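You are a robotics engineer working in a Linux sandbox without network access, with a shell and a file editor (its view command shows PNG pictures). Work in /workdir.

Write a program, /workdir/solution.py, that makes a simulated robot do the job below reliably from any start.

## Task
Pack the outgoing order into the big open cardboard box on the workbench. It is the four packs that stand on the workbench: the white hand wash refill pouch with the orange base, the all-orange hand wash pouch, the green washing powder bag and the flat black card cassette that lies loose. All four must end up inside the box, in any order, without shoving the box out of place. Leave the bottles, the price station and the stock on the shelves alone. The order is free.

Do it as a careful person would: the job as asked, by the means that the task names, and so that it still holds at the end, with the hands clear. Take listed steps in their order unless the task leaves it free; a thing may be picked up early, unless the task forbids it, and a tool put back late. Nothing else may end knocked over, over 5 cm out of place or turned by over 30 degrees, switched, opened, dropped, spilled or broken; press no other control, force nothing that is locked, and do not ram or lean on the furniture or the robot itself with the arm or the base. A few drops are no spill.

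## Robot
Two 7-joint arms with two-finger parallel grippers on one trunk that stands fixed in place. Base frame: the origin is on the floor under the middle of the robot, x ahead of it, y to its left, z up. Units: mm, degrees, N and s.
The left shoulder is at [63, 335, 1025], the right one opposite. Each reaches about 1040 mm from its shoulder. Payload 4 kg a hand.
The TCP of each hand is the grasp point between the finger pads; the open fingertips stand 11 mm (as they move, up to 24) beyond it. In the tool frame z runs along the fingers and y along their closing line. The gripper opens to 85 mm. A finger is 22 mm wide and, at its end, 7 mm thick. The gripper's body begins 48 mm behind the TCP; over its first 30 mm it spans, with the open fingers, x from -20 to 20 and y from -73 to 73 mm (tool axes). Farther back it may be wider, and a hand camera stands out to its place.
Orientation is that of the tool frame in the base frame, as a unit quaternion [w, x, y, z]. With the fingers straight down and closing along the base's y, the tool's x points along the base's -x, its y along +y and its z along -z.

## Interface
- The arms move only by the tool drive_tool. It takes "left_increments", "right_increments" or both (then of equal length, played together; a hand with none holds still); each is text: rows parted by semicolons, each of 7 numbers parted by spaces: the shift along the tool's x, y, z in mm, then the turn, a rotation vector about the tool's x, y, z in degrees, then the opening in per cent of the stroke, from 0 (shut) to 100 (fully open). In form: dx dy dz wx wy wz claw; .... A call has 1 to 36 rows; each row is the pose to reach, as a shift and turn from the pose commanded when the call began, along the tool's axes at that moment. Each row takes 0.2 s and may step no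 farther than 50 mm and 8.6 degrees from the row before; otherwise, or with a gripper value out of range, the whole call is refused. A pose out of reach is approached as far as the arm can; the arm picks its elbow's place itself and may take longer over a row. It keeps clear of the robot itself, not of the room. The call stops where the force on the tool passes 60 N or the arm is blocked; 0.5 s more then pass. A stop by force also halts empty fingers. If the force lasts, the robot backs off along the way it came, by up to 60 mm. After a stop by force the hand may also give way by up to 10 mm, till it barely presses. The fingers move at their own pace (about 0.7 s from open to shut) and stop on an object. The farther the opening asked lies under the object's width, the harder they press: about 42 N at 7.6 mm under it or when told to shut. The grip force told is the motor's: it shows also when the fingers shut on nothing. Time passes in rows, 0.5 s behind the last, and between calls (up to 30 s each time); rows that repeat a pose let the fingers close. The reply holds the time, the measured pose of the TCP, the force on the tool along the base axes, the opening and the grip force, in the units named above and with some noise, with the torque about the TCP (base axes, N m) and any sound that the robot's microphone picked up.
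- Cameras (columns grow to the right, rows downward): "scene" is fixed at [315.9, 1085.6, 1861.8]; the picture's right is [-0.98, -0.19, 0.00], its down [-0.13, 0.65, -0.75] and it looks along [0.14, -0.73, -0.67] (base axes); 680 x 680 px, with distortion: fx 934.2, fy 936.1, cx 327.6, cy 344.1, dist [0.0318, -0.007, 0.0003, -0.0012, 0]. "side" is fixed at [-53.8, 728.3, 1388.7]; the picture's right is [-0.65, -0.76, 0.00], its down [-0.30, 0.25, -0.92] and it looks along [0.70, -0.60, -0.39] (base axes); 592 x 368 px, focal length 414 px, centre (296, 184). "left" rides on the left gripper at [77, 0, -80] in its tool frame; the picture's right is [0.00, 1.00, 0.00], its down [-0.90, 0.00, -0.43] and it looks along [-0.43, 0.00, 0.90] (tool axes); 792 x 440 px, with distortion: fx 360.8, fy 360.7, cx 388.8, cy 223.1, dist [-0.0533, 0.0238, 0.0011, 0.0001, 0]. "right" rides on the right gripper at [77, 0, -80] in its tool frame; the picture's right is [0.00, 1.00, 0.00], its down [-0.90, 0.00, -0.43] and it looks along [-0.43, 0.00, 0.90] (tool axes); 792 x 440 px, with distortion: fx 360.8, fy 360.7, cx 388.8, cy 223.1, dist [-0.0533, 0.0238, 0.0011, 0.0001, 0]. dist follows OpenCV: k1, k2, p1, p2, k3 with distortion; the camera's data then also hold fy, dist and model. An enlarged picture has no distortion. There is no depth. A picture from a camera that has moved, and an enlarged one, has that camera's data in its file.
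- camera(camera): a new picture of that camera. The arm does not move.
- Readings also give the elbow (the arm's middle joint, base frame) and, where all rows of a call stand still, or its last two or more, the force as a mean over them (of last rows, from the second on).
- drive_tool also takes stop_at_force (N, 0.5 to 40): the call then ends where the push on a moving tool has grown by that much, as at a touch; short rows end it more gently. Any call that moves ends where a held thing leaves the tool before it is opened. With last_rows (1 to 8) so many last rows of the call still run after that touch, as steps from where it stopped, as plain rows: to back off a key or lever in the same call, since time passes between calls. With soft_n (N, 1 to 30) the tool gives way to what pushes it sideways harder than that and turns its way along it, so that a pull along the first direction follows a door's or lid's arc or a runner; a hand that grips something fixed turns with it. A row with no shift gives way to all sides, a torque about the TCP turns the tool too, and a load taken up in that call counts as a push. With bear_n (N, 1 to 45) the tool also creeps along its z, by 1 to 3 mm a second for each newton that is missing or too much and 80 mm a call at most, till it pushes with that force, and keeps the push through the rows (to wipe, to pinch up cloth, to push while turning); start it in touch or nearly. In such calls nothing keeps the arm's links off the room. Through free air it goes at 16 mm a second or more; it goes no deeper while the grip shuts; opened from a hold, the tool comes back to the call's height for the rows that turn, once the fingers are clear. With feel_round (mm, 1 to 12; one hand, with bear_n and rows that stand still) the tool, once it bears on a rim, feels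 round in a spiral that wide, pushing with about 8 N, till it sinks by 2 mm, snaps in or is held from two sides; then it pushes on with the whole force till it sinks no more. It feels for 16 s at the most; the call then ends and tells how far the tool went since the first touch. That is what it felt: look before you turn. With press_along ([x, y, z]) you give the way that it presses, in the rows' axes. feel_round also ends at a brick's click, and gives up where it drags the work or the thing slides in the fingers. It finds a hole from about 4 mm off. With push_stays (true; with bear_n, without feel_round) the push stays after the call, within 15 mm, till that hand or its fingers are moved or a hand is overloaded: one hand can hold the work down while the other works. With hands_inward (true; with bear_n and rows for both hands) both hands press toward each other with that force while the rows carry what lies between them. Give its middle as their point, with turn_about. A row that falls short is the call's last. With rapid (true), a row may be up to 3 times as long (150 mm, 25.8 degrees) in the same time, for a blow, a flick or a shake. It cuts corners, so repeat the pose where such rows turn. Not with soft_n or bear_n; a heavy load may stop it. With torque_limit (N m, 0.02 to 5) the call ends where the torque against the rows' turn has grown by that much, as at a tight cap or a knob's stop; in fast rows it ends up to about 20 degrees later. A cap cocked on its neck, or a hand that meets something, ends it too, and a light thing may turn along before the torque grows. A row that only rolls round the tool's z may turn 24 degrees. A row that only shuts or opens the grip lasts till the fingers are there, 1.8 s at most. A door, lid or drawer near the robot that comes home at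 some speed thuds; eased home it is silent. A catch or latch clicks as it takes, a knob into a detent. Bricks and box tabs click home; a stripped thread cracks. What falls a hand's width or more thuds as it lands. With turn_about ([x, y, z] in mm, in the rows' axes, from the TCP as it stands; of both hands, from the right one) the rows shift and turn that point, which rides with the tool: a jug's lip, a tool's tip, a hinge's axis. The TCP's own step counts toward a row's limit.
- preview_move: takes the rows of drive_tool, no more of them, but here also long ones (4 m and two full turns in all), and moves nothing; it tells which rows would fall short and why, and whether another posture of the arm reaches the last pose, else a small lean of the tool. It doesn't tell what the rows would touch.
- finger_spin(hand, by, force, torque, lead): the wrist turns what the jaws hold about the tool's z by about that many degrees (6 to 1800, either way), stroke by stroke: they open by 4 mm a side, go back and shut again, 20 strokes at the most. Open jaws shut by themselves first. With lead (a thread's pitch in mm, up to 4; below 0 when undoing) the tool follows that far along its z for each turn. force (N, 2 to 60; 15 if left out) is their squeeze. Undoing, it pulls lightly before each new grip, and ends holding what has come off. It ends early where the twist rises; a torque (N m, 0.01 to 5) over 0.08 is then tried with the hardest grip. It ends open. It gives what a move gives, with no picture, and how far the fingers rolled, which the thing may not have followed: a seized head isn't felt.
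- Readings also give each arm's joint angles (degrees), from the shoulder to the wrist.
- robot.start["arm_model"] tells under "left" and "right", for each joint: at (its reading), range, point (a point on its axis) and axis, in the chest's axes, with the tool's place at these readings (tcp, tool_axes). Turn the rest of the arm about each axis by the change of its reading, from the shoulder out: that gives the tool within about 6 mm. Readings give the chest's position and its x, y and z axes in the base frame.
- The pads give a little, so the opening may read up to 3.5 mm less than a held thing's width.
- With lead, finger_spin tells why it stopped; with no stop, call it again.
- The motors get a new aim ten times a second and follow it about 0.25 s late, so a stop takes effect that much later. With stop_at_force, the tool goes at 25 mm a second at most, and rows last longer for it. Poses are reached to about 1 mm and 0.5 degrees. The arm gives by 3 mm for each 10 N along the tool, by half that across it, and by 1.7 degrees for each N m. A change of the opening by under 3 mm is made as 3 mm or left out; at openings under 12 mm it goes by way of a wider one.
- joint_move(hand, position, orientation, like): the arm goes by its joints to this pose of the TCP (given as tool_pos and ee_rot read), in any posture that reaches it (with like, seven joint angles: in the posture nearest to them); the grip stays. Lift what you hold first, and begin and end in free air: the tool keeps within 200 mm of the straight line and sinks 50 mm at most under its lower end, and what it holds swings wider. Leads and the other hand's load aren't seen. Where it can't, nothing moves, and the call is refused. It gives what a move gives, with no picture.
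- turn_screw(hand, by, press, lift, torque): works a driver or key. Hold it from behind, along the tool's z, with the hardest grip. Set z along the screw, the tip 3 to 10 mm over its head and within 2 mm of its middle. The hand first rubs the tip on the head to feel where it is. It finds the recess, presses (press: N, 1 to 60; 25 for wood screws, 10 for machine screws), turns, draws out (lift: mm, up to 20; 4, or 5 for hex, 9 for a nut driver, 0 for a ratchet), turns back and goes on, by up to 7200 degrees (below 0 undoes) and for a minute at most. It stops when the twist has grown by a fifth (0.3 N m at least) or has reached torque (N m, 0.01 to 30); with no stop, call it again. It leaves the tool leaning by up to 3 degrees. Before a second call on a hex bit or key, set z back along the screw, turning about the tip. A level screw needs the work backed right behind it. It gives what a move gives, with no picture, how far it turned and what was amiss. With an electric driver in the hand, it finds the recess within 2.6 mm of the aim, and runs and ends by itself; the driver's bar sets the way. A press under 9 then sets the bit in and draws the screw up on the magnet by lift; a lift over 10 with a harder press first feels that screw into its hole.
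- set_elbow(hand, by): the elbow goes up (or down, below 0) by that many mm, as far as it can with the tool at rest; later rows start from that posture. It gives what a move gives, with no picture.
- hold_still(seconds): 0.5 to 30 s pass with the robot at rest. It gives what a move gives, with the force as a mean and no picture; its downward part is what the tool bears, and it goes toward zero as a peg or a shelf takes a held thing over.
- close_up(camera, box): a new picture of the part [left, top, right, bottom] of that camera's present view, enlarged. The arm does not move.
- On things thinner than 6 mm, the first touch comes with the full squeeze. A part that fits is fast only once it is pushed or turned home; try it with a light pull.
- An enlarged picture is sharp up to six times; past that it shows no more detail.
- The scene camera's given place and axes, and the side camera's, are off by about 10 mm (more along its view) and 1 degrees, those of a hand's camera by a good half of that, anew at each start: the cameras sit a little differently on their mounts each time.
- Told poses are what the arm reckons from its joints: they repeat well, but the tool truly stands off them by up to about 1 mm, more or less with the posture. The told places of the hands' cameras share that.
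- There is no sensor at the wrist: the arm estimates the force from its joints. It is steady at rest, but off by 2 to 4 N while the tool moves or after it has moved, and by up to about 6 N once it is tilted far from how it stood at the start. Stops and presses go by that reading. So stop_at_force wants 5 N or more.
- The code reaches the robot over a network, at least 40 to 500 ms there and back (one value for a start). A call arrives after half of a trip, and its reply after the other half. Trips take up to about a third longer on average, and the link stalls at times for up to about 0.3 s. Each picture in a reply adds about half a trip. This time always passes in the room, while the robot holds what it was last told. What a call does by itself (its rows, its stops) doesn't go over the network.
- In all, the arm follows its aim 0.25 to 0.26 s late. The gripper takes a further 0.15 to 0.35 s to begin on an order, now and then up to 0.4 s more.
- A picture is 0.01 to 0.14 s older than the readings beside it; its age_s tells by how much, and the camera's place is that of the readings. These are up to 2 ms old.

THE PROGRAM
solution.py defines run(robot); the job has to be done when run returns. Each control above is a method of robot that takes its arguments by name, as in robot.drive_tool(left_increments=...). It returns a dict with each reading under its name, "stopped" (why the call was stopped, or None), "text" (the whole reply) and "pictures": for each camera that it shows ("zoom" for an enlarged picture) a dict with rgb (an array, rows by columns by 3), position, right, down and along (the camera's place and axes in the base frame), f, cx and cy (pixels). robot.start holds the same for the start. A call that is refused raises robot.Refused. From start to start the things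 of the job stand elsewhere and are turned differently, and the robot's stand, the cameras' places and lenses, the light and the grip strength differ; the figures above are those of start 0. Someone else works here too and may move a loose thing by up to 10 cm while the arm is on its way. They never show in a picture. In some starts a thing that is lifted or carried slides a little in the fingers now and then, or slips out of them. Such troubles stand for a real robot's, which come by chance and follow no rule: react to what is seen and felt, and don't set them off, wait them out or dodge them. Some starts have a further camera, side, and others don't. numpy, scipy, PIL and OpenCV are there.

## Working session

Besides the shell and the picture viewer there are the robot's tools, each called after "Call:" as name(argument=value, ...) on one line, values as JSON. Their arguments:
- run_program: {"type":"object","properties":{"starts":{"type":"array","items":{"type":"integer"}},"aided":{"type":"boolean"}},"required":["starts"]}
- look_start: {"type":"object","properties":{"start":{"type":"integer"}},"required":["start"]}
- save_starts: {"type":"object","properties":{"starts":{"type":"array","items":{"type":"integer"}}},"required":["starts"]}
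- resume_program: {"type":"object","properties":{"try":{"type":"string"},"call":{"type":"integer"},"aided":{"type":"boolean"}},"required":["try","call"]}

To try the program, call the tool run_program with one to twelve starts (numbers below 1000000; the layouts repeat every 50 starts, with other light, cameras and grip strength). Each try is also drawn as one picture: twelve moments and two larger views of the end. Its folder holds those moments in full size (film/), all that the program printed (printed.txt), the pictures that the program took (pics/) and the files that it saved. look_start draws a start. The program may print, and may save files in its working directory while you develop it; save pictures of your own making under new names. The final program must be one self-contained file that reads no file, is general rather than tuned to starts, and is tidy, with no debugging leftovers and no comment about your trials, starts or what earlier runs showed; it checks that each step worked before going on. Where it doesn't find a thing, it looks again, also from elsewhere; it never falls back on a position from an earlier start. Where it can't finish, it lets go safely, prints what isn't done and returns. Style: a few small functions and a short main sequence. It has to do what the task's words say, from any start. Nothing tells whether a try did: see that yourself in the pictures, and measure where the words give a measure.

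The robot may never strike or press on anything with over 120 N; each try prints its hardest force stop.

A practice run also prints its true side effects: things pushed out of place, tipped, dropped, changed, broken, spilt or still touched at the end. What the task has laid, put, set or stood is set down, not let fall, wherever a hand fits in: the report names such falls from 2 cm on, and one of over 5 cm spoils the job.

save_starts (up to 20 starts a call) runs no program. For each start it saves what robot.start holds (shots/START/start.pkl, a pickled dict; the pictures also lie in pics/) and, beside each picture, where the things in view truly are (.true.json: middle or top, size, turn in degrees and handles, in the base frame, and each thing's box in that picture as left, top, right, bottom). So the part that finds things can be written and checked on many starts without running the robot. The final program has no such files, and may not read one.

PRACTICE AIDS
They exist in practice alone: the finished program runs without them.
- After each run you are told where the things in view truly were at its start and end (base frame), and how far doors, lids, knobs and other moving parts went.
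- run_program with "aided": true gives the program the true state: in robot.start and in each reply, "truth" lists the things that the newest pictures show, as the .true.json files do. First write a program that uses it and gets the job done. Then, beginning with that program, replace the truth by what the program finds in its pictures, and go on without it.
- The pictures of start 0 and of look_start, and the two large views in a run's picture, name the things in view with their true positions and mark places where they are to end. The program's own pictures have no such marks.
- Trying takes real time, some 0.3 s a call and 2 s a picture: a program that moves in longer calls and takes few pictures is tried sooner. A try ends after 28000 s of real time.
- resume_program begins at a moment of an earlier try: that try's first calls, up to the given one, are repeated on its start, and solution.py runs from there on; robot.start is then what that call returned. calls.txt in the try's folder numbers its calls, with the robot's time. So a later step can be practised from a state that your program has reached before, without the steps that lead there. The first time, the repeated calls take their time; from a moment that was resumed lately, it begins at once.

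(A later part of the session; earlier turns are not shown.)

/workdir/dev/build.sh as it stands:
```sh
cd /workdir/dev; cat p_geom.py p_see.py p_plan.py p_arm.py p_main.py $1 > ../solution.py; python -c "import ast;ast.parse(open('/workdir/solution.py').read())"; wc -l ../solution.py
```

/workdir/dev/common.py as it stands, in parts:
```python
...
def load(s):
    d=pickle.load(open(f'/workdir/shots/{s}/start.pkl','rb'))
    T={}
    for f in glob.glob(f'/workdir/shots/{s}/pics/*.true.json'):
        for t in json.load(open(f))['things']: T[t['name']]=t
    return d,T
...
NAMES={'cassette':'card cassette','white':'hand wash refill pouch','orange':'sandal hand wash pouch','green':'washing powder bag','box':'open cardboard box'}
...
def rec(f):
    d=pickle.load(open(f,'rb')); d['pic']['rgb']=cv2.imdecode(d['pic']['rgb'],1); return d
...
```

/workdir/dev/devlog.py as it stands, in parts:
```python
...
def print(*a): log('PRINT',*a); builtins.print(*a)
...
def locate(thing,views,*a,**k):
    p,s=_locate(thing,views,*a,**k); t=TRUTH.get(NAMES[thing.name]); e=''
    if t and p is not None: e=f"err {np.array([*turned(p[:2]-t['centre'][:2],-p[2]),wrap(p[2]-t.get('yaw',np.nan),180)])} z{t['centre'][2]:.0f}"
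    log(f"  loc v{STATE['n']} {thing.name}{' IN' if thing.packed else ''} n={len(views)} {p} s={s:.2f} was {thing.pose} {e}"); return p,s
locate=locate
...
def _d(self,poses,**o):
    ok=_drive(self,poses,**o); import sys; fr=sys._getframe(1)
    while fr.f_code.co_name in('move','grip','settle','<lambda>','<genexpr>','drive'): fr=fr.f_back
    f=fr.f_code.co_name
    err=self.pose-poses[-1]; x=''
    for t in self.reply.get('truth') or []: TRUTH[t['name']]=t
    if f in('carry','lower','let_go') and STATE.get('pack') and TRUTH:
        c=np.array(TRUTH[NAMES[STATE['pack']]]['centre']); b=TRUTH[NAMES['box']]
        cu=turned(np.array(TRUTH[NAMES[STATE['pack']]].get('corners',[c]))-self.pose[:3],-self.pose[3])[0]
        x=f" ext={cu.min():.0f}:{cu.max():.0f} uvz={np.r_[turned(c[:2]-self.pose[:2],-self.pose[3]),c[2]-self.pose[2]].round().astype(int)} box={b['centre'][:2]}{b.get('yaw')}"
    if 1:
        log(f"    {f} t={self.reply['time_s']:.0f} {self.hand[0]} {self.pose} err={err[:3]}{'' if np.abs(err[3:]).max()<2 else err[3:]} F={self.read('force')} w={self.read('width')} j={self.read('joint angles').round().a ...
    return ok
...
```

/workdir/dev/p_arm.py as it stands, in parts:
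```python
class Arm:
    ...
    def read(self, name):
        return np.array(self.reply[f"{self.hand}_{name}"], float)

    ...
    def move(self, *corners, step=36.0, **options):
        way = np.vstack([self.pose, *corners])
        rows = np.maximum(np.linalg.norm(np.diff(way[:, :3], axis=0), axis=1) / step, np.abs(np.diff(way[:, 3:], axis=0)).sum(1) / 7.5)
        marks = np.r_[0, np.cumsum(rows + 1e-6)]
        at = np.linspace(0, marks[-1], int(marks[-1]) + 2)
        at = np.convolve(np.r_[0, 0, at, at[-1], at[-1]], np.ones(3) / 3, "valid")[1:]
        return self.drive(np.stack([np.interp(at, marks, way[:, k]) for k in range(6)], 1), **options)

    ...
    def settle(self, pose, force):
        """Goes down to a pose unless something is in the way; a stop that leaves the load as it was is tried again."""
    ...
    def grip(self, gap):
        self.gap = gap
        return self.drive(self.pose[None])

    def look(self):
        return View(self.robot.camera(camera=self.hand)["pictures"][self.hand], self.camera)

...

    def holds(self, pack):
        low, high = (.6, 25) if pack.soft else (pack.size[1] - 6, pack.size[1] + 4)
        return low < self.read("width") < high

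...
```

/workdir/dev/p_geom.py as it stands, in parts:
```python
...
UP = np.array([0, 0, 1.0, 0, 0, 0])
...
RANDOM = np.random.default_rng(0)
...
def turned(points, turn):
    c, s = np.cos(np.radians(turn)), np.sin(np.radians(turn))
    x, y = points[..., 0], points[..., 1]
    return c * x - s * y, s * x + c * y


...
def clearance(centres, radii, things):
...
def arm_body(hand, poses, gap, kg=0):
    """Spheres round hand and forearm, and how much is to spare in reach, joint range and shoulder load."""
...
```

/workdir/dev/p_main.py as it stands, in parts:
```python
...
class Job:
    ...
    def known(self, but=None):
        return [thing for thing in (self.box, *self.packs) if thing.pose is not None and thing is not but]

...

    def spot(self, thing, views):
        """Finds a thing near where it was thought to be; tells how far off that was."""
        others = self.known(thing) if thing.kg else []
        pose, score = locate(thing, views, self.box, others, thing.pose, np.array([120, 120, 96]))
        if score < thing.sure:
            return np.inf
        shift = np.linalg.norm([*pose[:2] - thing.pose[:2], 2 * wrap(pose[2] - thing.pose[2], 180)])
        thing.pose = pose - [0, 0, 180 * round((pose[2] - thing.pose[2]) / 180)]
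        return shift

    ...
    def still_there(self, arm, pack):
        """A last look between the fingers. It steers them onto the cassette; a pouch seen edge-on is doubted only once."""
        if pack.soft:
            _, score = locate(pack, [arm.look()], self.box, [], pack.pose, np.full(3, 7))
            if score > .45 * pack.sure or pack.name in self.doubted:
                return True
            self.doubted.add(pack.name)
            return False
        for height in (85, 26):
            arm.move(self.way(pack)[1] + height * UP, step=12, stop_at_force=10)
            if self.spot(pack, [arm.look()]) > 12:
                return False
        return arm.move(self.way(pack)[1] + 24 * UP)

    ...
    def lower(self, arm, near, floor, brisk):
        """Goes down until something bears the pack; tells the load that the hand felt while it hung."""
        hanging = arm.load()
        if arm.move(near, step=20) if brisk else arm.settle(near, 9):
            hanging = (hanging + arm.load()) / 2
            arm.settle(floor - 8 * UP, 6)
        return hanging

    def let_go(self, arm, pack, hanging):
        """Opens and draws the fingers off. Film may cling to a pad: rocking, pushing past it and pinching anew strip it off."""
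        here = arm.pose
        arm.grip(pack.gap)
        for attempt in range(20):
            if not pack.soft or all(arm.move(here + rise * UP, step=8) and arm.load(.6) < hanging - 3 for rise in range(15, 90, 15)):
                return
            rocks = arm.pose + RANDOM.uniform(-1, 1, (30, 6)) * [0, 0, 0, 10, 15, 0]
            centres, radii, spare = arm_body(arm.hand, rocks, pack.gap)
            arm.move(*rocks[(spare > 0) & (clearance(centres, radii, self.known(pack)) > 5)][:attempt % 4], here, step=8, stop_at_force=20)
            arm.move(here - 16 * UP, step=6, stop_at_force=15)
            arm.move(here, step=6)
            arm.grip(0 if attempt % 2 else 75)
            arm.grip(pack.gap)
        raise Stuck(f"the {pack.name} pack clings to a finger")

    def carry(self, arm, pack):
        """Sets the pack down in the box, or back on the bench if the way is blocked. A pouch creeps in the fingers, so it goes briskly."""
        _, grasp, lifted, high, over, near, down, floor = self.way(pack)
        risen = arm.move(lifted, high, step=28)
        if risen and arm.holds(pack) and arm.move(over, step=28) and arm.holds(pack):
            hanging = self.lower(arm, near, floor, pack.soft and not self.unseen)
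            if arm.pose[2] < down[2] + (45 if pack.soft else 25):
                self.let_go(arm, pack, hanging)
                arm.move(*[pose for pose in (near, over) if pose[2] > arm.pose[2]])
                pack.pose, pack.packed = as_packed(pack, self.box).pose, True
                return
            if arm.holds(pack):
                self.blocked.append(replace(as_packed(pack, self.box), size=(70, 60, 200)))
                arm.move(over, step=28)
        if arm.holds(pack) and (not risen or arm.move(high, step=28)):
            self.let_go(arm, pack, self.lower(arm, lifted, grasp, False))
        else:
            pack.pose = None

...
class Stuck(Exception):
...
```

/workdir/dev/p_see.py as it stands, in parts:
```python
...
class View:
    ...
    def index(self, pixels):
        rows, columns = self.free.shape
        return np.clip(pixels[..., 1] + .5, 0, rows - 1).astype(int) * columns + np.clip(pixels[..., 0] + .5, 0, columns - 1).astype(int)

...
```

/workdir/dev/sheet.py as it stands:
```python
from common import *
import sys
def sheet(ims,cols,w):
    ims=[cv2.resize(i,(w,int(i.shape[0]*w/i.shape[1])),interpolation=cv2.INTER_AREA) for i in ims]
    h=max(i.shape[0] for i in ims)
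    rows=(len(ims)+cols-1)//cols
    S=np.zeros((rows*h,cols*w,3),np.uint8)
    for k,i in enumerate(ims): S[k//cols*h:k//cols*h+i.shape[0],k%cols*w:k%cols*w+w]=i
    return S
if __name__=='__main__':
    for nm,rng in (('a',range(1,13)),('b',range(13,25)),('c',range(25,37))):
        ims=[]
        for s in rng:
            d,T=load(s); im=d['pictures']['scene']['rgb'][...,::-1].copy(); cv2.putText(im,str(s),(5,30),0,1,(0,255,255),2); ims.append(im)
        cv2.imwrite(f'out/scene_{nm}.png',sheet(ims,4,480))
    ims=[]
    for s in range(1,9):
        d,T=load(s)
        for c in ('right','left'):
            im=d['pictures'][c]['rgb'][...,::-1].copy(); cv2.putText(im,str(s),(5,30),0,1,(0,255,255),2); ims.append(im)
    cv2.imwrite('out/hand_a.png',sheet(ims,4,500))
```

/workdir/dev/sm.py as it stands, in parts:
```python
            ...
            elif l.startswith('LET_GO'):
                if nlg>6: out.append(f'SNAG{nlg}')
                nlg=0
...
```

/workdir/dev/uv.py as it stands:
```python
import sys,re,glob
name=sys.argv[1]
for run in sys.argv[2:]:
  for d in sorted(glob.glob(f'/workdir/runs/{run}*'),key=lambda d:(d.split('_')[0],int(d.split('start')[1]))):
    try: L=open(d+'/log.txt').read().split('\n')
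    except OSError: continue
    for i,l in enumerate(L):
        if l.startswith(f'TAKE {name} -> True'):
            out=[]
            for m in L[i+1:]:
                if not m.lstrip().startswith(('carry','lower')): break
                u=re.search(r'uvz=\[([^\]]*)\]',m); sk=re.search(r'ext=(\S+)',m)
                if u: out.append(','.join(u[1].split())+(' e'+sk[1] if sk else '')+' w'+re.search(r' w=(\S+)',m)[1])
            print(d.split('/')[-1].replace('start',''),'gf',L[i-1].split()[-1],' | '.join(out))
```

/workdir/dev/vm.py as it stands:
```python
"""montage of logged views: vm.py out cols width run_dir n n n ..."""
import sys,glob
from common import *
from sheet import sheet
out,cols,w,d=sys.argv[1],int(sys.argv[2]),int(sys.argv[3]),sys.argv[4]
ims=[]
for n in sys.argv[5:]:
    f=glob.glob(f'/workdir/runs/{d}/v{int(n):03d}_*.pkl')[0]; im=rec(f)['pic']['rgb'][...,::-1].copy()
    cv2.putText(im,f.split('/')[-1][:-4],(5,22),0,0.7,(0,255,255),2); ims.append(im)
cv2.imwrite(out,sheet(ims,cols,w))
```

View /tmp/a.png

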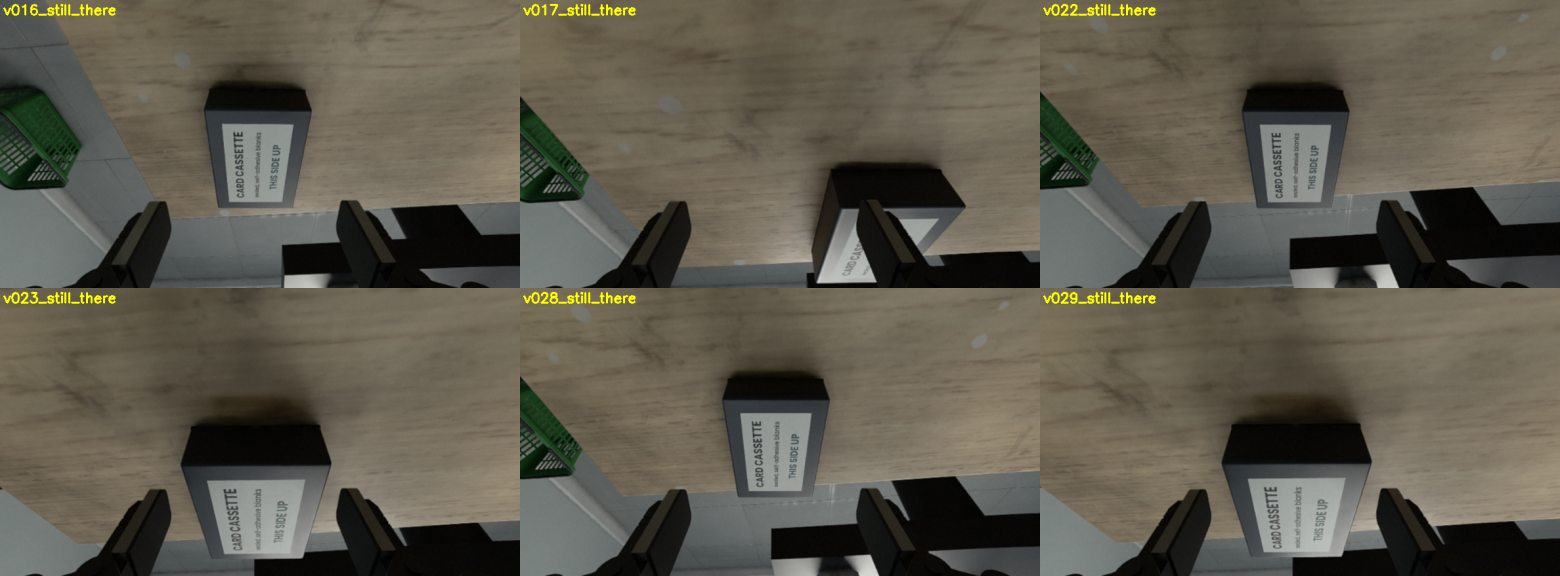

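```bash
cd /workdir/dev; python - <<'E'
s=open('p_main.py').read()
s=s.replace('''    def spot(self, thing, views):
        """Finds a thing near where it was thought to be; tells how far off that was."""
        others = self.known(thing) if thing.kg else []
        pose, score = locate(thing, views, self.box, others, thing.pose, np.array([120, 120, 96]))
        if score < thing.sure:
''','''    def spot(self, thing, views, span=(120, 120, 96)):
        """Finds a thing near where it was thought to be; tells how far off that was."""
        others = self.known(thing) if thing.kg else []
        pose, score = locate(thing, views, self.box, others, thing.pose, np.array(span))
        if score < thing.sure * (len(views) + 1) / 3:
''')
s=s.replace("if self.spot(pack, [arm.look()]) > 12:","if self.spot(pack, [arm.look()], (24, 24, 24)) > 12:")
old=s[s.index('    def let_go'):s.index('    def carry')]
new='''    def let_go(self, arm, pack, hanging, way_out):
        """Opens and draws the fingers off. Film may cling to a pad: rocking, pushing past it and pinching anew strip it off."""
        here = arm.pose
        way = np.array([here] + [pose for pose in way_out if pose[2] > here[2]])
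        steps = np.array([np.interp(here[2] + np.arange(15, 90, 15), way[:, 2], part) for part in way.T]).T
        arm.grip(pack.gap)
        for attempt in range(20):
            if not pack.soft or not any(arm.drags(step, hanging - 3) for step in steps):
                return arm.move(*way[way[:, 2] > arm.pose[2] - 1])
            rocks = arm.pose + RANDOM.uniform(-1, 1, (30, 6)) * [0, 0, 0, 10, 15, 0]
            centres, radii, spare = arm_body(arm.hand, rocks, pack.gap)
            arm.move(*rocks[(spare > 0) & (clearance(centres, radii, self.known(pack)) > 5)][:attempt % 4], here, step=8, stop_at_force=20)
            arm.move(here - 16 * UP, step=6, stop_at_force=15)
            arm.move(here, step=6)
            arm.grip(0 if attempt % 2 else 75)
            arm.grip(pack.gap)
        raise Stuck(f"the {pack.name} pack clings to a finger")

'''
s=s.replace(old,new)
s=s.replace('''down[2] + (45 if pack.soft else 25):
                self.let_go(arm, pack, hanging)
                arm.move(*[pose for pose in (near, over) if pose[2] > arm.pose[2]])
''','''down[2] + (62 if pack.soft else 25):
                self.let_go(arm, pack, hanging, (near, over))
''')
s=s.replace("self.lower(arm, lifted, grasp, False))","self.lower(arm, lifted, grasp, False), (hover, high))")
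s=s.replace("        _, grasp, lifted, high, over, near, down, floor = self.way(pack)","        hover, grasp, lifted, high, over, near, down, floor = self.way(pack)")
open('p_main.py','w').write(s)
s=open('p_arm.py').read()
s=s.replace('''    def holds(self''','''    def drags(self, pose, limit):
        """Moves to a pose and tells whether the hand then bears more than the limit."""
        self.move(pose, step=8)
        return bool(self.reply["stopped"]) or self.load(.6) > limit

    def holds(self''')
open('p_arm.py','w').write(s)
s=open('devlog.py').read()
s=s.replace("('move','grip','settle',","('move','grip','settle','drags',")
open('devlog.py','w').write(s)
E
sh build.sh devlog.py; cat t_plan3.py; cat common.py
```

```text
885 ../solution.py
import sys,time
from ld import *
N="shallow spare spare2 hand taking putting outside lean swing fall lean2 tilt reg".split()
S=open("p_plan.py").read(); exec(S[S.index("def trouble"):S.index("SPREAD =")].replace("def trouble","def TR").replace("sum(terms)","terms"))
def one(st):
    T=things_true(st)
    box=T[0]; t=time.process_time(); o,c=schedule(T[1:],[],box)
    txt=f'{st:2d} box {box.pose.round()} cost {c:.1f} {time.process_time()-t:.0f}s\n'
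    spots=[as_packed(p,box) for p in o]
    for k,p in enumerate(o):
        w=transfer(p,box,p.plan[None])[0]
        tr=TR(p,box,spots[:k]+o[k+1:],spots[k+1:],p.plan[None])
        txt+=f'    {p.name[0]} d{BENCH+p.size[2]-w[1,2]:.0f} t{w[[1,3,4,6],4].round()} l{w[[1,3,4,6],5].round()} uv{p.plan[6:8].round()} drop{max(p.plan[11],0):.0f} '+' '.join(f'{n}={x[0]:.1f}' for n,x in zip(N,tr) if x[0]>.5)+'\n'
    return txt[:-1].replace('.]',']').replace('. ',' ')
if __name__=='__main__':
    from multiprocessing import Pool
    L=list(map(int,sys.argv[1:])) or range(40)
    with Pool(2) as P:
        for r in P.imap(one,L): print(r,flush=True)
import pickle, json, glob, os, numpy as np, cv2
def load(s):
    d=pickle.load(open(f'/workdir/shots/{s}/start.pkl','rb'))
    T={}
    for f in glob.glob(f'/workdir/shots/{s}/pics/*.true.json'):
        for t in json.load(open(f))['things']: T[t['name']]=t
    return d,T
def starts(): return sorted(int(x) for x in os.listdir('/workdir/shots'))
from scipy.spatial.transform import Rotation as Rot
def proj(pic,P):
    P=np.asarray(P,float)-pic['position']
    x,y,z=P@pic['right'],P@pic['down'],P@pic['along']
    x,y=x/z,y/z
    if 'dist' in pic:
        k1,k2,p1,p2,k3=pic['dist']; r2=x*x+y*y; f=1+k1*r2+k2*r2*r2+k3*r2**3
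        x,y=x*f+2*p1*x*y+p2*(r2+2*x*x),y*f+p1*(r2+2*y*y)+2*p2*x*y
    return np.stack([pic['cx']+pic['f']*x,pic['cy']+pic.get('fy',pic['f'])*y],-1)
def rectify(pic,o,u,v,nu,nv):
    a,b=np.meshgrid(np.arange(nu),np.arange(nv))
    uv=proj(pic,np.array(o)+a[...,None]*np.array(u)+b[...,None]*np.array(v)).astype(np.float32)
    return cv2.remap(pic['rgb'],uv[...,0],uv[...,1],cv2.INTER_LINEAR)
NAMES={'cassette':'card cassette','white':'hand wash refill pouch','orange':'sandal hand wash pouch','green':'washing powder bag','box':'open cardboard box'}
np.set_printoptions(precision=2, suppress=True, linewidth=170)
def rec(f):
    d=pickle.load(open(f,'rb')); d['pic']['rgb']=cv2.imdecode(d['pic']['rgb'],1); return d
def tp(d,n):
    t=d['truth'][NAMES[n]]; return np.array([*t['centre'][:2],t.get('yaw',np.nan)],float)
def dirs(): return sorted(os.path.dirname(f) for f in glob.glob('/workdir/runs/*/sv_right_3.pkl'))
```

Call:
run_program(starts=[30,36,37,39,0,1,2], aided=true)

```text
start 30: the program ran to its end; ended at 493 s after 182 calls; force stops 0; side effects: none; picture: runs/058_start30/film.png
truly, at the start (base frame, mm): card cassette middle [471.0, 119.0, 775.0], turned -102.0 degrees; open cardboard box middle [858.0, -36.0, 880.0], turned 10.0 degrees; sandal hand wash pouch middle [538.0, -545.0, 872.0], turned 133.0 degrees; washing powder bag middle [704.0, 283.0, 870.0], turned -77.0 degrees; hand wash refill pouch middle [780.0, -465.0, 872.0], turned 8.0 degrees
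truly, at the end (base frame, mm): card cassette middle [891.0, -10.0, 781.0], turned 169.0 degrees; open cardboard box middle [858.0, -36.0, 880.0], turned 10.0 degrees; sandal hand wash pouch middle [744.0, -128.0, 877.0]; washing powder bag middle [736.0, -3.0, 875.0]; hand wash refill pouch middle [860.0, -85.0, 877.0]
truly, parts that move: price station power key slides from 0 (shut) to 2 (open) mm: -0 at the start, -0 to -0 on the way, -0 at the end; price station lid turns from 0 (shut) to 92 (open) degrees: -0 at the start, -0 to -0 on the way, -0 at the end; price station print key slides from 0 (shut) to 2 (open) mm: -0 at the start, -0 to -0 on the way, -0 at the end

start 36: the program ran to its end; ended at 378 s after 150 calls; force stops 0; side effects: none; picture: runs/058_start36/film.png
truly, at the start (base frame, mm): card cassette middle [516.0, 297.0, 775.0], turned -25.0 degrees; open cardboard box middle [841.0, 5.0, 880.0], turned -159.0 degrees; sandal hand wash pouch middle [539.0, -483.0, 872.0], turned 59.0 degrees; washing powder bag middle [754.0, 442.0, 870.0], turned 27.0 degrees; hand wash refill pouch middle [692.0, -473.0, 872.0], turned 122.0 degrees
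truly, at the end (base frame, mm): card cassette middle [903.0, 20.0, 781.0], turned 3.0 degrees; open cardboard box middle [841.0, 5.0, 880.0], turned -159.0 degrees; sandal hand wash pouch middle [753.0, -93.0, 877.0]; washing powder bag middle [756.0, -7.0, 875.0]; hand wash refill pouch middle [886.0, -58.0, 877.0]
truly, parts that move: left workbench drawer slides from 0 (shut) to 475 (open) mm: 0 at the start, 0 to 0 on the way, 0 at the end; middle workbench drawer slides from 0 (shut) to 475 (open) mm: 0 at the start, 0 to 0 on the way, 0 at the end; price station power key slides from 0 (shut) to 2 (open) mm: -0 at the start, -0 to -0 on the way, -0 at the end; price station lid turns from 0 (shut) to 92 (open) degrees: -0 at the start, -0 to -0 on the way, -0 at the end; price station print key slides from 0 (shut) to 2 (open) mm: -0 at the start, -0 to -0 on the way, -0 at the end; right workbench drawer slides from 0 (shut) to 475 (open) mm: 0 at the start, 0 to 0 on the way, 0 at the end

start 37: the program ran to its end; ended at 353 s after 143 calls; force stops 0; side effects: none; picture: runs/058_start37/film.png
truly, at the start (base frame, mm): card cassette middle [563.0, 454.0, 775.0], turned -113.0 degrees; open cardboard box middle [705.0, 81.0, 880.0], turned -100.0 degrees; sandal hand wash pouch middle [551.0, -479.0, 872.0], turned 75.0 degrees; washing powder bag middle [779.0, 443.0, 870.0], turned 93.0 degrees; hand wash refill pouch middle [743.0, -376.0, 872.0], turned -149.0 degrees
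truly, at the end (base frame, mm): card cassette middle [763.0, 166.0, 781.0], turned -160.0 degrees; open cardboard box middle [705.0, 81.0, 880.0], turned -100.0 degrees; sandal hand wash pouch middle [622.0, 15.0, 878.0]; washing powder bag middle [667.0, 105.0, 875.0]; hand wash refill pouch middle [718.0, -20.0, 877.0]
truly, parts that move: price station power key slides from 0 (shut) to 2 (open) mm: -0 at the start, -0 to -0 on the way, -0 at the end; left workbench drawer slides from 0 (shut) to 475 (open) mm: 0 at the start, 0 to 0 on the way, 0 at the end; middle workbench drawer slides from 0 (shut) to 475 (open) mm: 0 at the start, 0 to 0 on the way, 0 at the end; price station lid turns from 0 (shut) to 92 (open) degrees: -0 at the start, -0 to -0 on the way, -0 at the end; price station print key slides from 0 (shut) to 2 (open) mm: -0 at the start, -0 to -0 on the way, -0 at the end; right workbench drawer slides from 0 (shut) to 475 (open) mm: 0 at the start, 0 to 0 on the way, 0 at the end

start 39: the program ran to its end; ended at 357 s after 143 calls; force stops 0; side effects: none; picture: runs/058_start39/film.png
truly, at the start (base frame, mm): card cassette middle [509.0, 350.0, 775.0], turned -50.0 degrees; open cardboard box middle [786.0, 62.0, 880.0], turned -168.0 degrees; sandal hand wash pouch middle [610.0, -588.0, 872.0], turned 111.0 degrees; washing powder bag middle [844.0, 511.0, 870.0], turned 91.0 degrees; hand wash refill pouch middle [726.0, -305.0, 872.0], turned -149.0 degrees
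truly, at the end (base frame, mm): card cassette middle [879.0, 93.0, 781.0], turned -15.0 degrees; open cardboard box middle [786.0, 62.0, 880.0], turned -168.0 degrees; sandal hand wash pouch middle [681.0, -32.0, 877.0]; washing powder bag middle [702.0, 109.0, 875.0]; hand wash refill pouch middle [784.0, -32.0, 865.0]
truly, parts that move: price station power key slides from 0 (shut) to 2 (open) mm: -0 at the start, -0 to -0 on the way, -0 at the end; price station lid turns from 0 (shut) to 92 (open) degrees: -0 at the start, -0 to -0 on the way, -0 at the end; price station print key slides from 0 (shut) to 2 (open) mm: -0 at the start, -0 to -0 on the way, -0 at the end

start 0: the program ran to its end; ended at 407 s after 163 calls; force stops 0; side effects: none; picture: runs/058_start0/film.png
truly, at the start (base frame, mm): card cassette middle [554.0, 319.0, 775.0], turned -165.0 degrees; open cardboard box middle [716.0, 21.0, 880.0], turned 78.0 degrees; sandal hand wash pouch middle [514.0, -434.0, 872.0], turned -136.0 degrees; washing powder bag middle [611.0, 484.0, 870.0], turned 58.0 degrees; hand wash refill pouch middle [768.0, -329.0, 872.0], turned -101.0 degrees
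truly, at the end (base frame, mm): card cassette middle [775.0, 104.0, 781.0], turned -164.0 degrees; open cardboard box middle [716.0, 21.0, 880.0], turned 78.0 degrees; sandal hand wash pouch middle [631.0, -58.0, 878.0]; washing powder bag middle [672.0, 37.0, 875.0]; hand wash refill pouch middle [744.0, -82.0, 877.0]
truly, parts that move: price station power key slides from 0 (shut) to 2 (open) mm: -0 at the start, -0 to -0 on the way, -0 at the end; left workbench drawer slides from 0 (shut) to 475 (open) mm: 0 at the start, 0 to 0 on the way, 0 at the end; middle workbench drawer slides from 0 (shut) to 475 (open) mm: 0 at the start, 0 to 0 on the way, 0 at the end; price station lid turns from 0 (shut) to 92 (open) degrees: -0 at the start, -0 to -0 on the way, -0 at the end; price station print key slides from 0 (shut) to 2 (open) mm: -0 at the start, -0 to -0 on the way, -0 at the end; right workbench drawer slides from 0 (shut) to 475 (open) mm: 0 at the start, 0 to 0 on the way, 0 at the end

start 1: the program ran to its end; ended at 381 s after 162 calls; force stops 0; side effects: none; picture: runs/058_start1/film.png
truly, at the start (base frame, mm): card cassette middle [690.0, 471.0, 775.0], turned -26.0 degrees; open cardboard box middle [589.0, -45.0, 880.0], turned 9.0 degrees; sandal hand wash pouch middle [534.0, -511.0, 872.0], turned -104.0 degrees; washing powder bag middle [600.0, 228.0, 870.0], turned -170.0 degrees; hand wash refill pouch middle [780.0, -440.0, 872.0], turned -4.0 degrees
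truly, at the end (base frame, mm): card cassette middle [665.0, 1.0, 781.0], turned -30.0 degrees; open cardboard box middle [590.0, -45.0, 880.0], turned 9.0 degrees; sandal hand wash pouch middle [495.0, -108.0, 877.0]; washing powder bag middle [495.0, -2.0, 875.0]; hand wash refill pouch middle [626.0, -106.0, 877.0]
truly, parts that move: price station power key slides from 0 (shut) to 2 (open) mm: -0 at the start, -0 to -0 on the way, -0 at the end; price station lid turns from 0 (shut) to 92 (open) degrees: -0 at the start, -0 to -0 on the way, -0 at the end; price station print key slides from 0 (shut) to 2 (open) mm: -0 at the start, -0 to -0 on the way, -0 at the end

start 2: the program ran to its end; ended at 361 s after 141 calls; force stops 0; side effects: none; picture: runs/058_start2/film.png
truly, at the start (base frame, mm): card cassette middle [599.0, 353.0, 775.0], turned -78.0 degrees; open cardboard box middle [764.0, 55.0, 880.0], turned 12.0 degrees; sandal hand wash pouch middle [770.0, -408.0, 872.0], turned -76.0 degrees; washing powder bag middle [802.0, 382.0, 870.0], turned -2.0 degrees; hand wash refill pouch middle [591.0, -489.0, 872.0], turned -149.0 degrees
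truly, at the end (base frame, mm): card cassette middle [844.0, 94.0, 781.0], turned -18.0 degrees; open cardboard box middle [764.0, 55.0, 880.0], turned 12.0 degrees; sandal hand wash pouch middle [789.0, 6.0, 877.0]; washing powder bag middle [657.0, 92.0, 875.0]; hand wash refill pouch middle [648.0, -18.0, 877.0]
truly, parts that move: price station power key slides from 0 (shut) to 2 (open) mm: -0 at the start, -0 to -0 on the way, -0 at the end; left workbench drawer slides from 0 (shut) to 475 (open) mm: 0 at the start, 0 to 0 on the way, 0 at the end; middle workbench drawer slides from 0 (shut) to 475 (open) mm: 0 at the start, 0 to 0 on the way, 0 at the end; price station lid turns from 0 (shut) to 92 (open) degrees: -0 at the start, -0 to -0 on the way, -0 at the end; price station print key slides from 0 (shut) to 2 (open) mm: -0 at the start, -0 to -0 on the way, -0 at the end; right workbench drawer slides from 0 (shut) to 475 (open) mm: 0 at the start, 0 to 0 on the way, 0 at the end
```

```bash
cd /workdir/dev; python sm.py 058; python uv.py white 058 | grep 058_39;  n=$(grep -n 'TAKE white -> True' ../runs/058_start39/log.txt | cut -d: -f1); sed -n "$((n-2)),$((n+22))p" ../runs/058_start39/log.txt | sed -E 's/ j=\[[^]]*\]//; s/box=.*\]-?[0-9.]+//' | cut -c1-200; ls ../runs/058_start39 | grep review | tr '\n' ' '
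```

```text
058_start0 T C3.4 c3.5 c0.3!v12[47.0, 48.0, 1.0] TAKE cassette✗ C3.4 TAKE cassette✗ C3.4 c3.4 c2.6 ✓ G2.8 g1.7 SNAG7 ✓ W1.6 w0.9 SNAG7 ✓ O2.1 o1.0 SNAG7 ✓ sw25 c:2.9/2,2.8/2,3.2/2,3.1/2 g:1.1/1,1.3/7,1.3/3 w:1.2/7,1.1/14 o:0.8/2
058_start1 T C3.8 c4.3 c0.2!v12[91.0, 5.0, 14.0] TAKE cassette✗ C3.8 TAKE cassette✗ C3.8 c4.2 c3.0 ✓ G2.5 g1.2 SNAG7 ✓ W0.9 w0.7!v28[-7.0, -4.0, -3.0] SNAG7 ✓ O2.5 o1.2 SNAG7 ✓ sw7 c:3.5/2,3.4/2,3.2/1,3.2/1 g:1.2/4,1.3/3,1.3/2 w:0.7/6,0.8/6 o:1.1/4
058_start2 T C3.2 c3.7 c2.9 ✓ G1.8 g1.4 SNAG7 ✓ O2.3 o1.2 SNAG7 ✓ W1.5 w1.0!v27[-7.0, 2.0, -2.0] SNAG7 ✓ sw23 c:2.8/2,2.9/1,3.2/3,3.2/3 g:1.4/5,1.8/6,1.9/6 o:1.1/2,1.1/2 w:0.5/12
058_start30 T P7.2/42s C3.4 c3.6 c3.4 STOP@carryt=104(slip) CARRY cassette✗ T P4.2/8s C3.4 c3.8 c3.5 ✓ P4.2/6s G2.3 g1.1 SNAG7 ✓ W1.0 w0.9!v36[8.0, -5.0, -2.0] SNAG7 ✓ O2.3 o1.0 SNAG7 ✓ sw22 c:0.1/314,2.8/2,2.8/2,2.9/1,2.9/1 g:1.0/6,1.3/4,1.2/4 w:0.8/4,0.9/4 o:0.9/1
058_start36 T P6.1/33s C3.1 c3.3 c2.9 ✓ P5.1/14s G1.6 g1.8 SNAG7 ✓ P8.7/16s W1.4 w0.8 SNAG7 ✓ O2.5 o1.0 SNAG13 ✓ sw26 c:2.6/3,2.3/3,2.9/3,3.0/2 g:1.0/3,1.1/28,1.0/7 w:1.0/1,1.1/3 o:0.7/6
058_start37 T C3.9 c4.3 c3.4 ✓ G2.3 g2.5 SNAG7 ✓ W1.3 w1.0 SNAG7 ✓ O2.3 o1.1!v27[6.0, 1.0, -2.0] SNAG7 ✓ sw25 c:3.5/2,3.3/2,3.1/2,3.2/2 g:1.1/1,1.1/19,1.1/38 w:1.2/3,1.1/3 o:1.1/20
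058_start39 T C3.3 c4.0 c2.4 ✓ G1.7 g2.5 SNAG7 ✓ W1.4 w0.8 SNAG7 ✓ box1.3[8.0, -3.0, -0.0] O2.1 o1.0 SNAG7 ✓ box1.3[7.0, -3.0, 0.0] sw35 c:2.8/1,2.8/1,3.1/5,3.1/4 g:0.8/8,1.7/12,1.7/12 w:1.0/47,0.8/36 o:1.0/5
058_39 gf 26.8 0,3,-78 e-64:59 w2.0 | 5,-3,-81 e-66:66 w2.4 | 7,2,-84 e-65:71 w1.6 | 7,5,-81 e-64:62 w1.6 | 7,5,-81 e-63:61 w1.6
    take t=236 r [ 727.8 -303.1  944.2   28.    23.1   -1.4] err=[ 0.2  0.9 -0.6] F=[-0.5 -0.1  0.4] w=2.4 sw=-3 
WAY [ 727 -304  945   28   23   -1] [ 706  -27 1215   52   29   -8] [788  12 950  52  30  -9] [788  12 950  52  30  -9] gf 26.8
TAKE white -> True
    carry t=239 r [ 720.2 -304.2 1215.5   28.    26.1   -2.4] err=[ 0.2 -0.9  0.5] F=[-0.3 -1.3 -7.5] w=2.0 sw=-3 ext=-64:59 uvz=[  0   3 -78]  
    carry t=242 r [ 706.   -27.2 1215.1   51.5   29.6   -8.4] err=[-0.3 -0.2  0.1] F=[ 0.9 -0.2 -6.7] w=2.4 sw=-7 ext=-66:66 uvz=[  5  -3 -81]  
    lower t=246 r [787.4  12.7 988.8  51.9  30.4  -8.8] err=[-0.9  0.2 -1.2] F=[-0.1 -0.3 -6.2] w=1.6 sw=-5 ext=-65:71 uvz=[  7   2 -84]  
    lower t=248 r [788.7  12.6 967.2  51.9  30.6  -8.8] err=[ 0.4  0.1 25.2] F=[-1.  -0.1 -3.6] w=1.6 sw=-5 ext=-64:62 uvz=[  7   5 -81]  STOP row 5 (right hand): the force on the tool changed by as m
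    lower t=250 r [788.6  13.3 960.8  51.8  30.8  -8.7] err=[ 0.3  0.8 18.8] F=[-0.5  0.1 -0.5] w=1.6 sw=-5 ext=-63:61 uvz=[  7   5 -81]  STOP row 5 (right hand): the force on the tool changed by as m
    let_go t=252 r [788.8  13.2 958.9  51.8  30.6  -8.5] err=[ 0.2 -0.1 -1.9] F=[0.4 0.9 1.7] w=54.8 sw=-5 ext=-139:62 uvz=[-38 -24 -94]  
    let_go t=254 r [788.1  12.3 975.9  51.8  30.6  -8.5] err=[-0.3 -0.6  0.1] F=[-0.5  1.1 -1.5] w=54.8 sw=-5 ext=-138:63 uvz=[ -37  -24 -111]  
    let_go t=256 r [787.7  12.3 990.6  51.7  30.3  -8.8] err=[-0.3 -0.  -0.2] F=[0.1 0.5 0.7] w=54.8 sw=-5 ext=-137:63 uvz=[ -37  -25 -126]  
    let_go t=259 r [ 782.4   10.2 1006.    51.8   30.4   -8.7] err=[-0.1  0.5  0.2] F=[ 0.1 -0.3 -0.9] w=54.8 sw=-5 ext=-132:68 uvz=[ -32  -27 -141]  
    let_go t=262 r [ 777.5    6.3 1020.9   51.7   30.3   -8.8] err=[ 0.4 -0.8  0.1] F=[0.4 1.  0. ] w=54.8 sw=-5 ext=-126:74 uvz=[ -26  -29 -156]  
    let_go t=265 r [ 771.3    5.1 1036.2   51.4   30.    -8.3] err=[-0.3  0.7  0.4] F=[-1.  -0.6 -0.8] w=54.8 sw=-4 ext=-121:79 uvz=[ -21  -33 -171]  
    let_go t=269 r [ 706.6  -28.  1214.5   51.8   29.9   -8.1] err=[ 0.3 -1.  -0.5] F=[0.2 0.  0.6] w=54.8 sw=-6 ext=-55:145 uvz=[  45  -63 -350]  
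LET_GO white -> True
CARRY white -> True
    work t=270 r [ 706.6  -27.9 1214.8   51.8   29.9   -8.1] err=[0.  0.1 0.3] F=[ 0.  -0.4  1.2] w=54.8 sw=-6 
    work t=271 r [ 706.3  -27.9 1214.8   51.8   29.6   -7.8] err=[-0.3  0.   0. ] F=[ 0.4 -0.2  1.3] w=85.2 sw=-6 
    travel t=273 r [ 725.5  -20.1 1224.3   28.9   35.8    6.7] err=[-0.3 -0.2  0. ] sw=-4 
    travel t=275 r [ 709.9   60.1 1205.8   28.5   36.5   -6.7] err=[ 0.4 -0.5  0.5] sw=-1 
  loc v24 box n=2 [794.2  60.5  12. ] s=1.30 was [791.2  62.8  12.3] err [ 7.7 -3.2 -0. ] z880
  loc v24 white IN n=2 [772.1 -77.8   8.4] s=0.97 was [792.1   9.4  51.7] err [-18.4 -43.6   nan] z865
  loc v24 green IN n=2 [712.9 114.9 -40.1] s=1.68 was [697.1 105.6 -36.3] err [ 4.5 11.5  nan] z875
  loc v24 cassette IN n=2 [883.6  93.8 -15.6] s=3.09 was [878.3  92.5 -14.2] err [ 4.3  2.  -0.6] z781
v013_review.pkl v014_review.pkl v018_review.pkl v019_review.pkl v023_review.pkl v024_review.pkl v028_review.pkl v029_review.pkl 
```

```bash
cd /workdir/dev; python vm.py /tmp/a.png 2 790 058_start39 23 24 20 21; sed -i 's/if nlg>6/if nlg>7/; s/SNAG{nlg}/SNAG{nlg}/' sm.py; python - <<'E'
from common import *
for n in (22,23,28):
    d=rec(glob.glob(f'/workdir/runs/058_start39/v{n:03d}_*.pkl')[0]); print(d['truth'][NAMES['white']])
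E
```

```text
{'name': 'hand wash refill pouch', 'centre': [726.0, -305.0, 872.0], 'size': [125.0, 72.0, 225.0], 'yaw': -149.0, 'tilt': 0, 'foot_top_z': [760.0, 985.0]}
{'name': 'hand wash refill pouch', 'centre': [784.0, -32.0, 865.0], 'corners': [[849.0, 44.0, 798.0], [779.0, 53.0, 786.0], [702.0, -95.0, 935.0], [815.0, -73.0, 981.0]], 'top_z': 982.0}
{'name': 'hand wash refill pouch', 'centre': [784.0, -32.0, 865.0], 'corners': [[849.0, 44.0, 798.0], [779.0, 53.0, 786.0], [702.0, -95.0, 935.0], [815.0, -73.0, 981.0]], 'top_z': 982.0}
```

View /tmp/a.png

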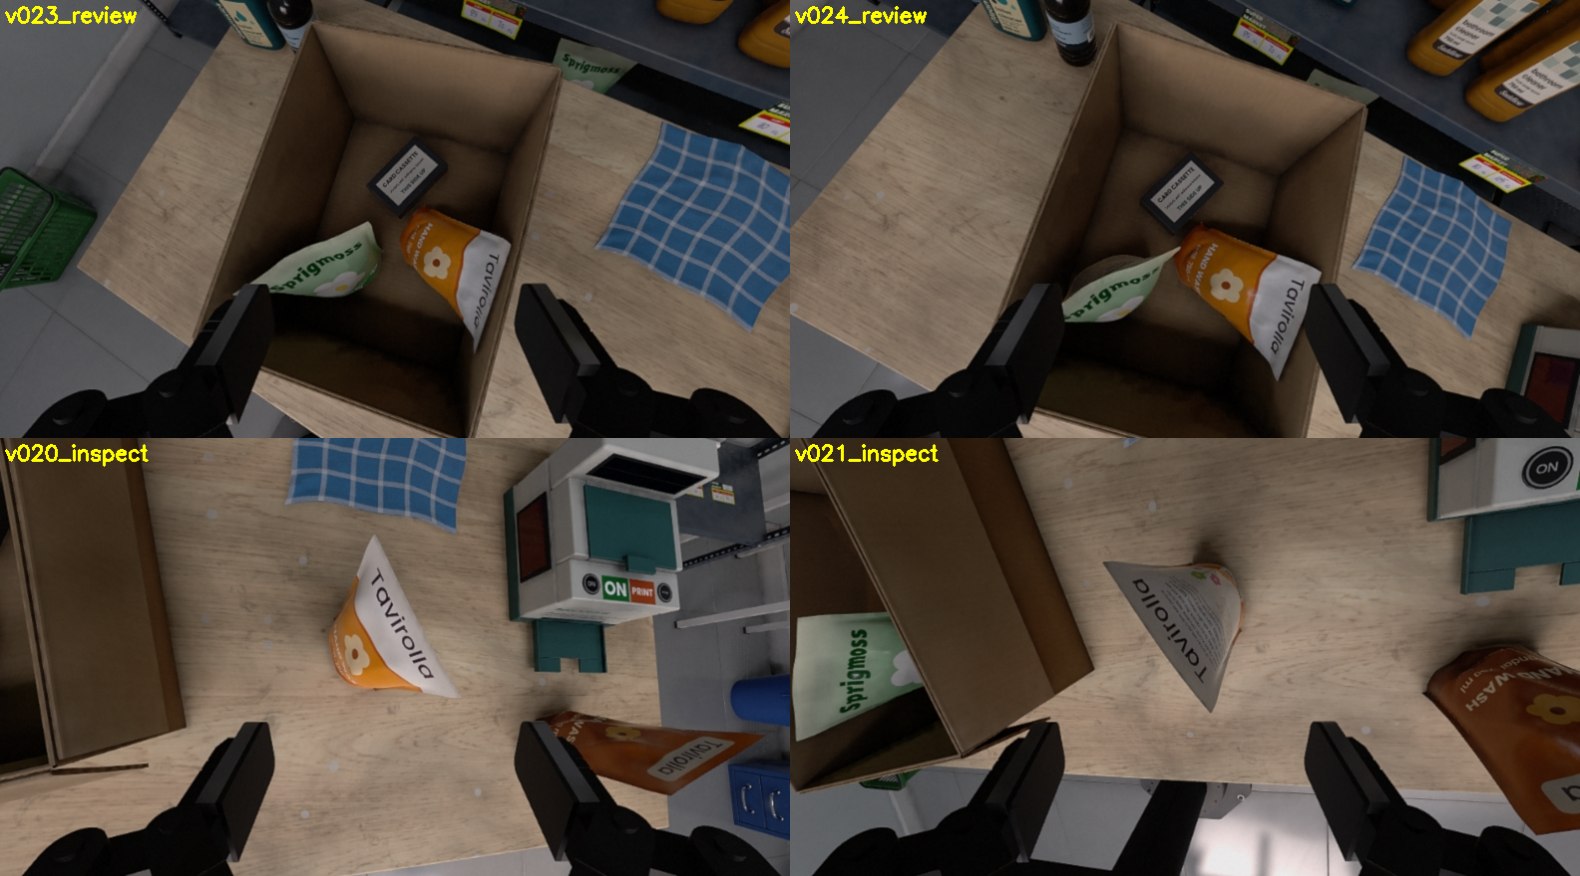

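```bash
cd /workdir/dev; grep -n -E ' (23[5-9]|24[0-9]|25[0-4])\.[0-9]' ../runs/058_start39/calls.txt | cut -c1-150; cat xlib.py; cat x7.py
```

```text
87:87 235.6 s drive_tool
88:88 238.8 s drive_tool
89:89 242.1 s drive_tool
90:90 245.7 s drive_tool
91:91 247.8 s drive_tool
92:92 249.5 s drive_tool
93:93 252.1 s drive_tool
94:94 253.8 s drive_tool


import traceback, builtins
np.set_printoptions(precision=1,suppress=True,linewidth=200)
NAMES={'cassette':'card cassette','white':'hand wash refill pouch','orange':'sandal hand wash pouch','green':'washing powder bag','box':'open cardboard box'}
TRUTH={}
def log(*a):
    with open('log.txt','a') as f: builtins.print(*a,file=f)
def see(a):
    r=a.robot.camera(camera=a.hand)
    for t in r.get('truth') or []: TRUTH[t['name']]=t
def tr(n):
    t=TRUTH[NAMES[n]]; return np.r_[t['centre'],t.get('yaw',np.nan)]
def guard(f):
    def g(robot):
        for t in robot.start.get('truth') or []: TRUTH[t['name']]=t
        try: f(robot)
        except Exception: log('CRASH',traceback.format_exc())
    return g

np.set_printoptions(precision=1,suppress=True,linewidth=200)
def run(robot):
    a=Arm(robot,'right'); a.gap=0
    def tell(tag):
        T={t['name']:t for t in a.reply.get('truth') or []}; t=T.get('hand wash refill pouch'); p=a.pose
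        rel=lambda c:np.r_[turned(np.array(c[:2])-p[:2],-p[3]),c[2]-p[2]].round().astype(int).tolist()
        print(tag,a.reply['time_s'],p.round(),a.read('width'),a.read('force'),t and (rel(t['centre']),[rel(c) for c in t['corners']],round(t['top_z']-p[2])))
    tell('start')
    high=np.array([724.5,-324.7,1212,-39.7,22,8.3]); g=a.pose
    a.move(g+[-9,0,40,0,0,0],high,step=28); tell('high')
    a.move(np.array([644,-42,1211,9,22,1.]),step=28); tell('over')
    a.move(np.array([733,4,986,9,20,0.]),step=20); tell('near')
```

```bash
cd /workdir/dev; cat > x8.py <<'E'

np.set_printoptions(precision=1,suppress=True,linewidth=200)
def run(robot):
    a=Arm(robot,'right'); a.gap=0; n=[0]
    def tell(tag):
        r=robot.camera(camera='right'); n[0]+=1
        cv2.imwrite(f'x{n[0]}.png',r['pictures']['right']['rgb'][...,::-1])
        T={t['name']:t for t in r.get('truth') or []}; t=T.get('hand wash refill pouch'); p=a.pose
        rel=lambda c:np.r_[turned(np.array(c[:2])-p[:2],-p[3]),c[2]-p[2]].round().astype(int).tolist()
        print(tag,a.reply['time_s'],p.round(),a.read('width'),a.read('force'),t and (rel(t['centre']),[rel(c) for c in t['corners']],round(t['top_z']-p[2])))
    tell('start')
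    for g in (14,20,28,40,55):
        a.grip(g); tell(g)
E
cat p_geom.py p_see.py p_plan.py p_arm.py x8.py > ../solution.py
```

```text
(no output)
```

Call:
resume_program(try="058_start39", call=92, aided=true)

```text
start 39: the program ran to its end; ended at 259 s after 11 calls; force stops 0; side effects: stock pouch is still touched; picture: runs/059_start39/film.png
truly, at the start (base frame, mm): card cassette middle [509.0, 350.0, 775.0], turned -50.0 degrees; open cardboard box middle [786.0, 62.0, 880.0], turned -168.0 degrees; sandal hand wash pouch middle [610.0, -588.0, 872.0], turned 111.0 degrees; washing powder bag middle [844.0, 511.0, 870.0], turned 91.0 degrees; hand wash refill pouch middle [726.0, -305.0, 872.0], turned -149.0 degrees
truly, at the end (base frame, mm): card cassette middle [878.0, 92.0, 781.0], turned -14.0 degrees; open cardboard box middle [787.0, 62.0, 880.0], turned -168.0 degrees; sandal hand wash pouch middle [610.0, -588.0, 872.0], turned 111.0 degrees; washing powder bag middle [705.0, 107.0, 875.0]; hand wash refill pouch middle [790.0, 7.0, 881.0]; middle workbench drawer middle [682.0, -130.0, 638.0], slid to 0.0 (shut 0.0, open 475.0); bottle cap middle [1020.0, 370.0, 942.0], turned -110.0 degrees; left workbench drawer middle [682.0, 275.0, 638.0], slid to 0.0 (shut 0.0, open 475.0); disinfectant bottle middle [1020.0, 370.0, 853.0], turned -110.0 degrees; small toilet cleaner price card middle [1197.0, 100.0, 801.0], turned -90.0 degrees
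truly, parts that move: price station power key slides from 0 (shut) to 2 (open) mm: -0 at the start, -0 to -0 on the way, -0 at the end; left workbench drawer slides from 0 (shut) to 475 (open) mm: 0 at the start, 0 to 0 on the way, 0 at the end; middle workbench drawer slides from 0 (shut) to 475 (open) mm: 0 at the start, 0 to 0 on the way, 0 at the end; price station lid turns from 0 (shut) to 92 (open) degrees: -0 at the start, -0 to -0 on the way, -0 at the end; price station print key slides from 0 (shut) to 2 (open) mm: -0 at the start, -0 to -0 on the way, -0 at the end; right workbench drawer slides from 0 (shut) to 475 (open) mm: 0 at the start, 0 to 0 on the way, 0 at the end
start 249.5 [789.  13. 961.  52.  31.  -9.] 1.6 [-0.5  0.1 -0.5] ([7, 5, -81], [[47, -20, -174], [60, 30, -167], [-20, 39, -114], [-63, 4, 26]], 35)
14 252.2 [789.  13. 960.  52.  31.  -8.] 14.0 [-0.1  0.5  3.5] ([4, 4, -82], [[47, -21, -174], [60, 29, -165], [-22, 37, -116], [-72, 1, 21]], 36)
20 254.6 [789.  14. 961.  52.  31.  -8.] 20.0 [ 0.   0.  -0.5] ([-3, 3, -81], [[45, -21, -172], [58, 27, -164], [-85, 5, 17], [-85, 2, 16]], 40)
28 256.0 [789.  14. 960.  52.  31.  -8.] 28.0 [ 0.   0.1 -0.8] ([-3, 1, -80], [[45, -21, -171], [58, 27, -163], [-26, 35, -115], [-86, -2, 17]], 41)
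40 257.5 [789.  14. 959.  52.  31.  -8.] 40.0 [ 0.3  0.5 -1.6] ([-4, -2, -79], [[44, -22, -170], [58, 26, -160], [-28, 33, -113], [-87, -9, 19]], 42)
55 259.0 [789.  14. 959.  52.  30.  -8.] 54.8 [-0.1 -1.6 -2.8] ([-5, -6, -78], [[32, -30, -107], [57, 25, -158], [-28, 30, -111], [-88, -16, 19]], 43)
```

```bash
cd /workdir/dev; cat > x8.py <<'E'

np.set_printoptions(precision=1,suppress=True,linewidth=200)
def run(robot):
    a=Arm(robot,'right'); a.gap=0; n=[0]
    def tell(tag):
        T={t['name']:t for t in a.reply.get('truth') or []}; t=T.get('hand wash refill pouch'); p=a.pose
        rel=lambda c:np.r_[turned(np.array(c[:2])-p[:2],-p[3]),c[2]-p[2]].round().astype(int).tolist()
        print(tag,a.reply['time_s'],p.round(),a.read('width'),a.read('force'),t and (rel(t['centre']),[rel(c) for c in t['corners']],round(t['top_z']-p[2])))
    tell('start')
    a.move(np.array([773,-8,990,52,30,-9.]),step=20); tell('near')
    a.settle(np.array([773,-8,942,52,30,-9.]),6); tell('down')
    a.grip(55); tell('open')
    a.move(a.pose+60*UP,step=8); tell('up')
E
cat p_geom.py p_see.py p_plan.py p_arm.py x8.py > ../solution.py
```

```text
(no output)
```

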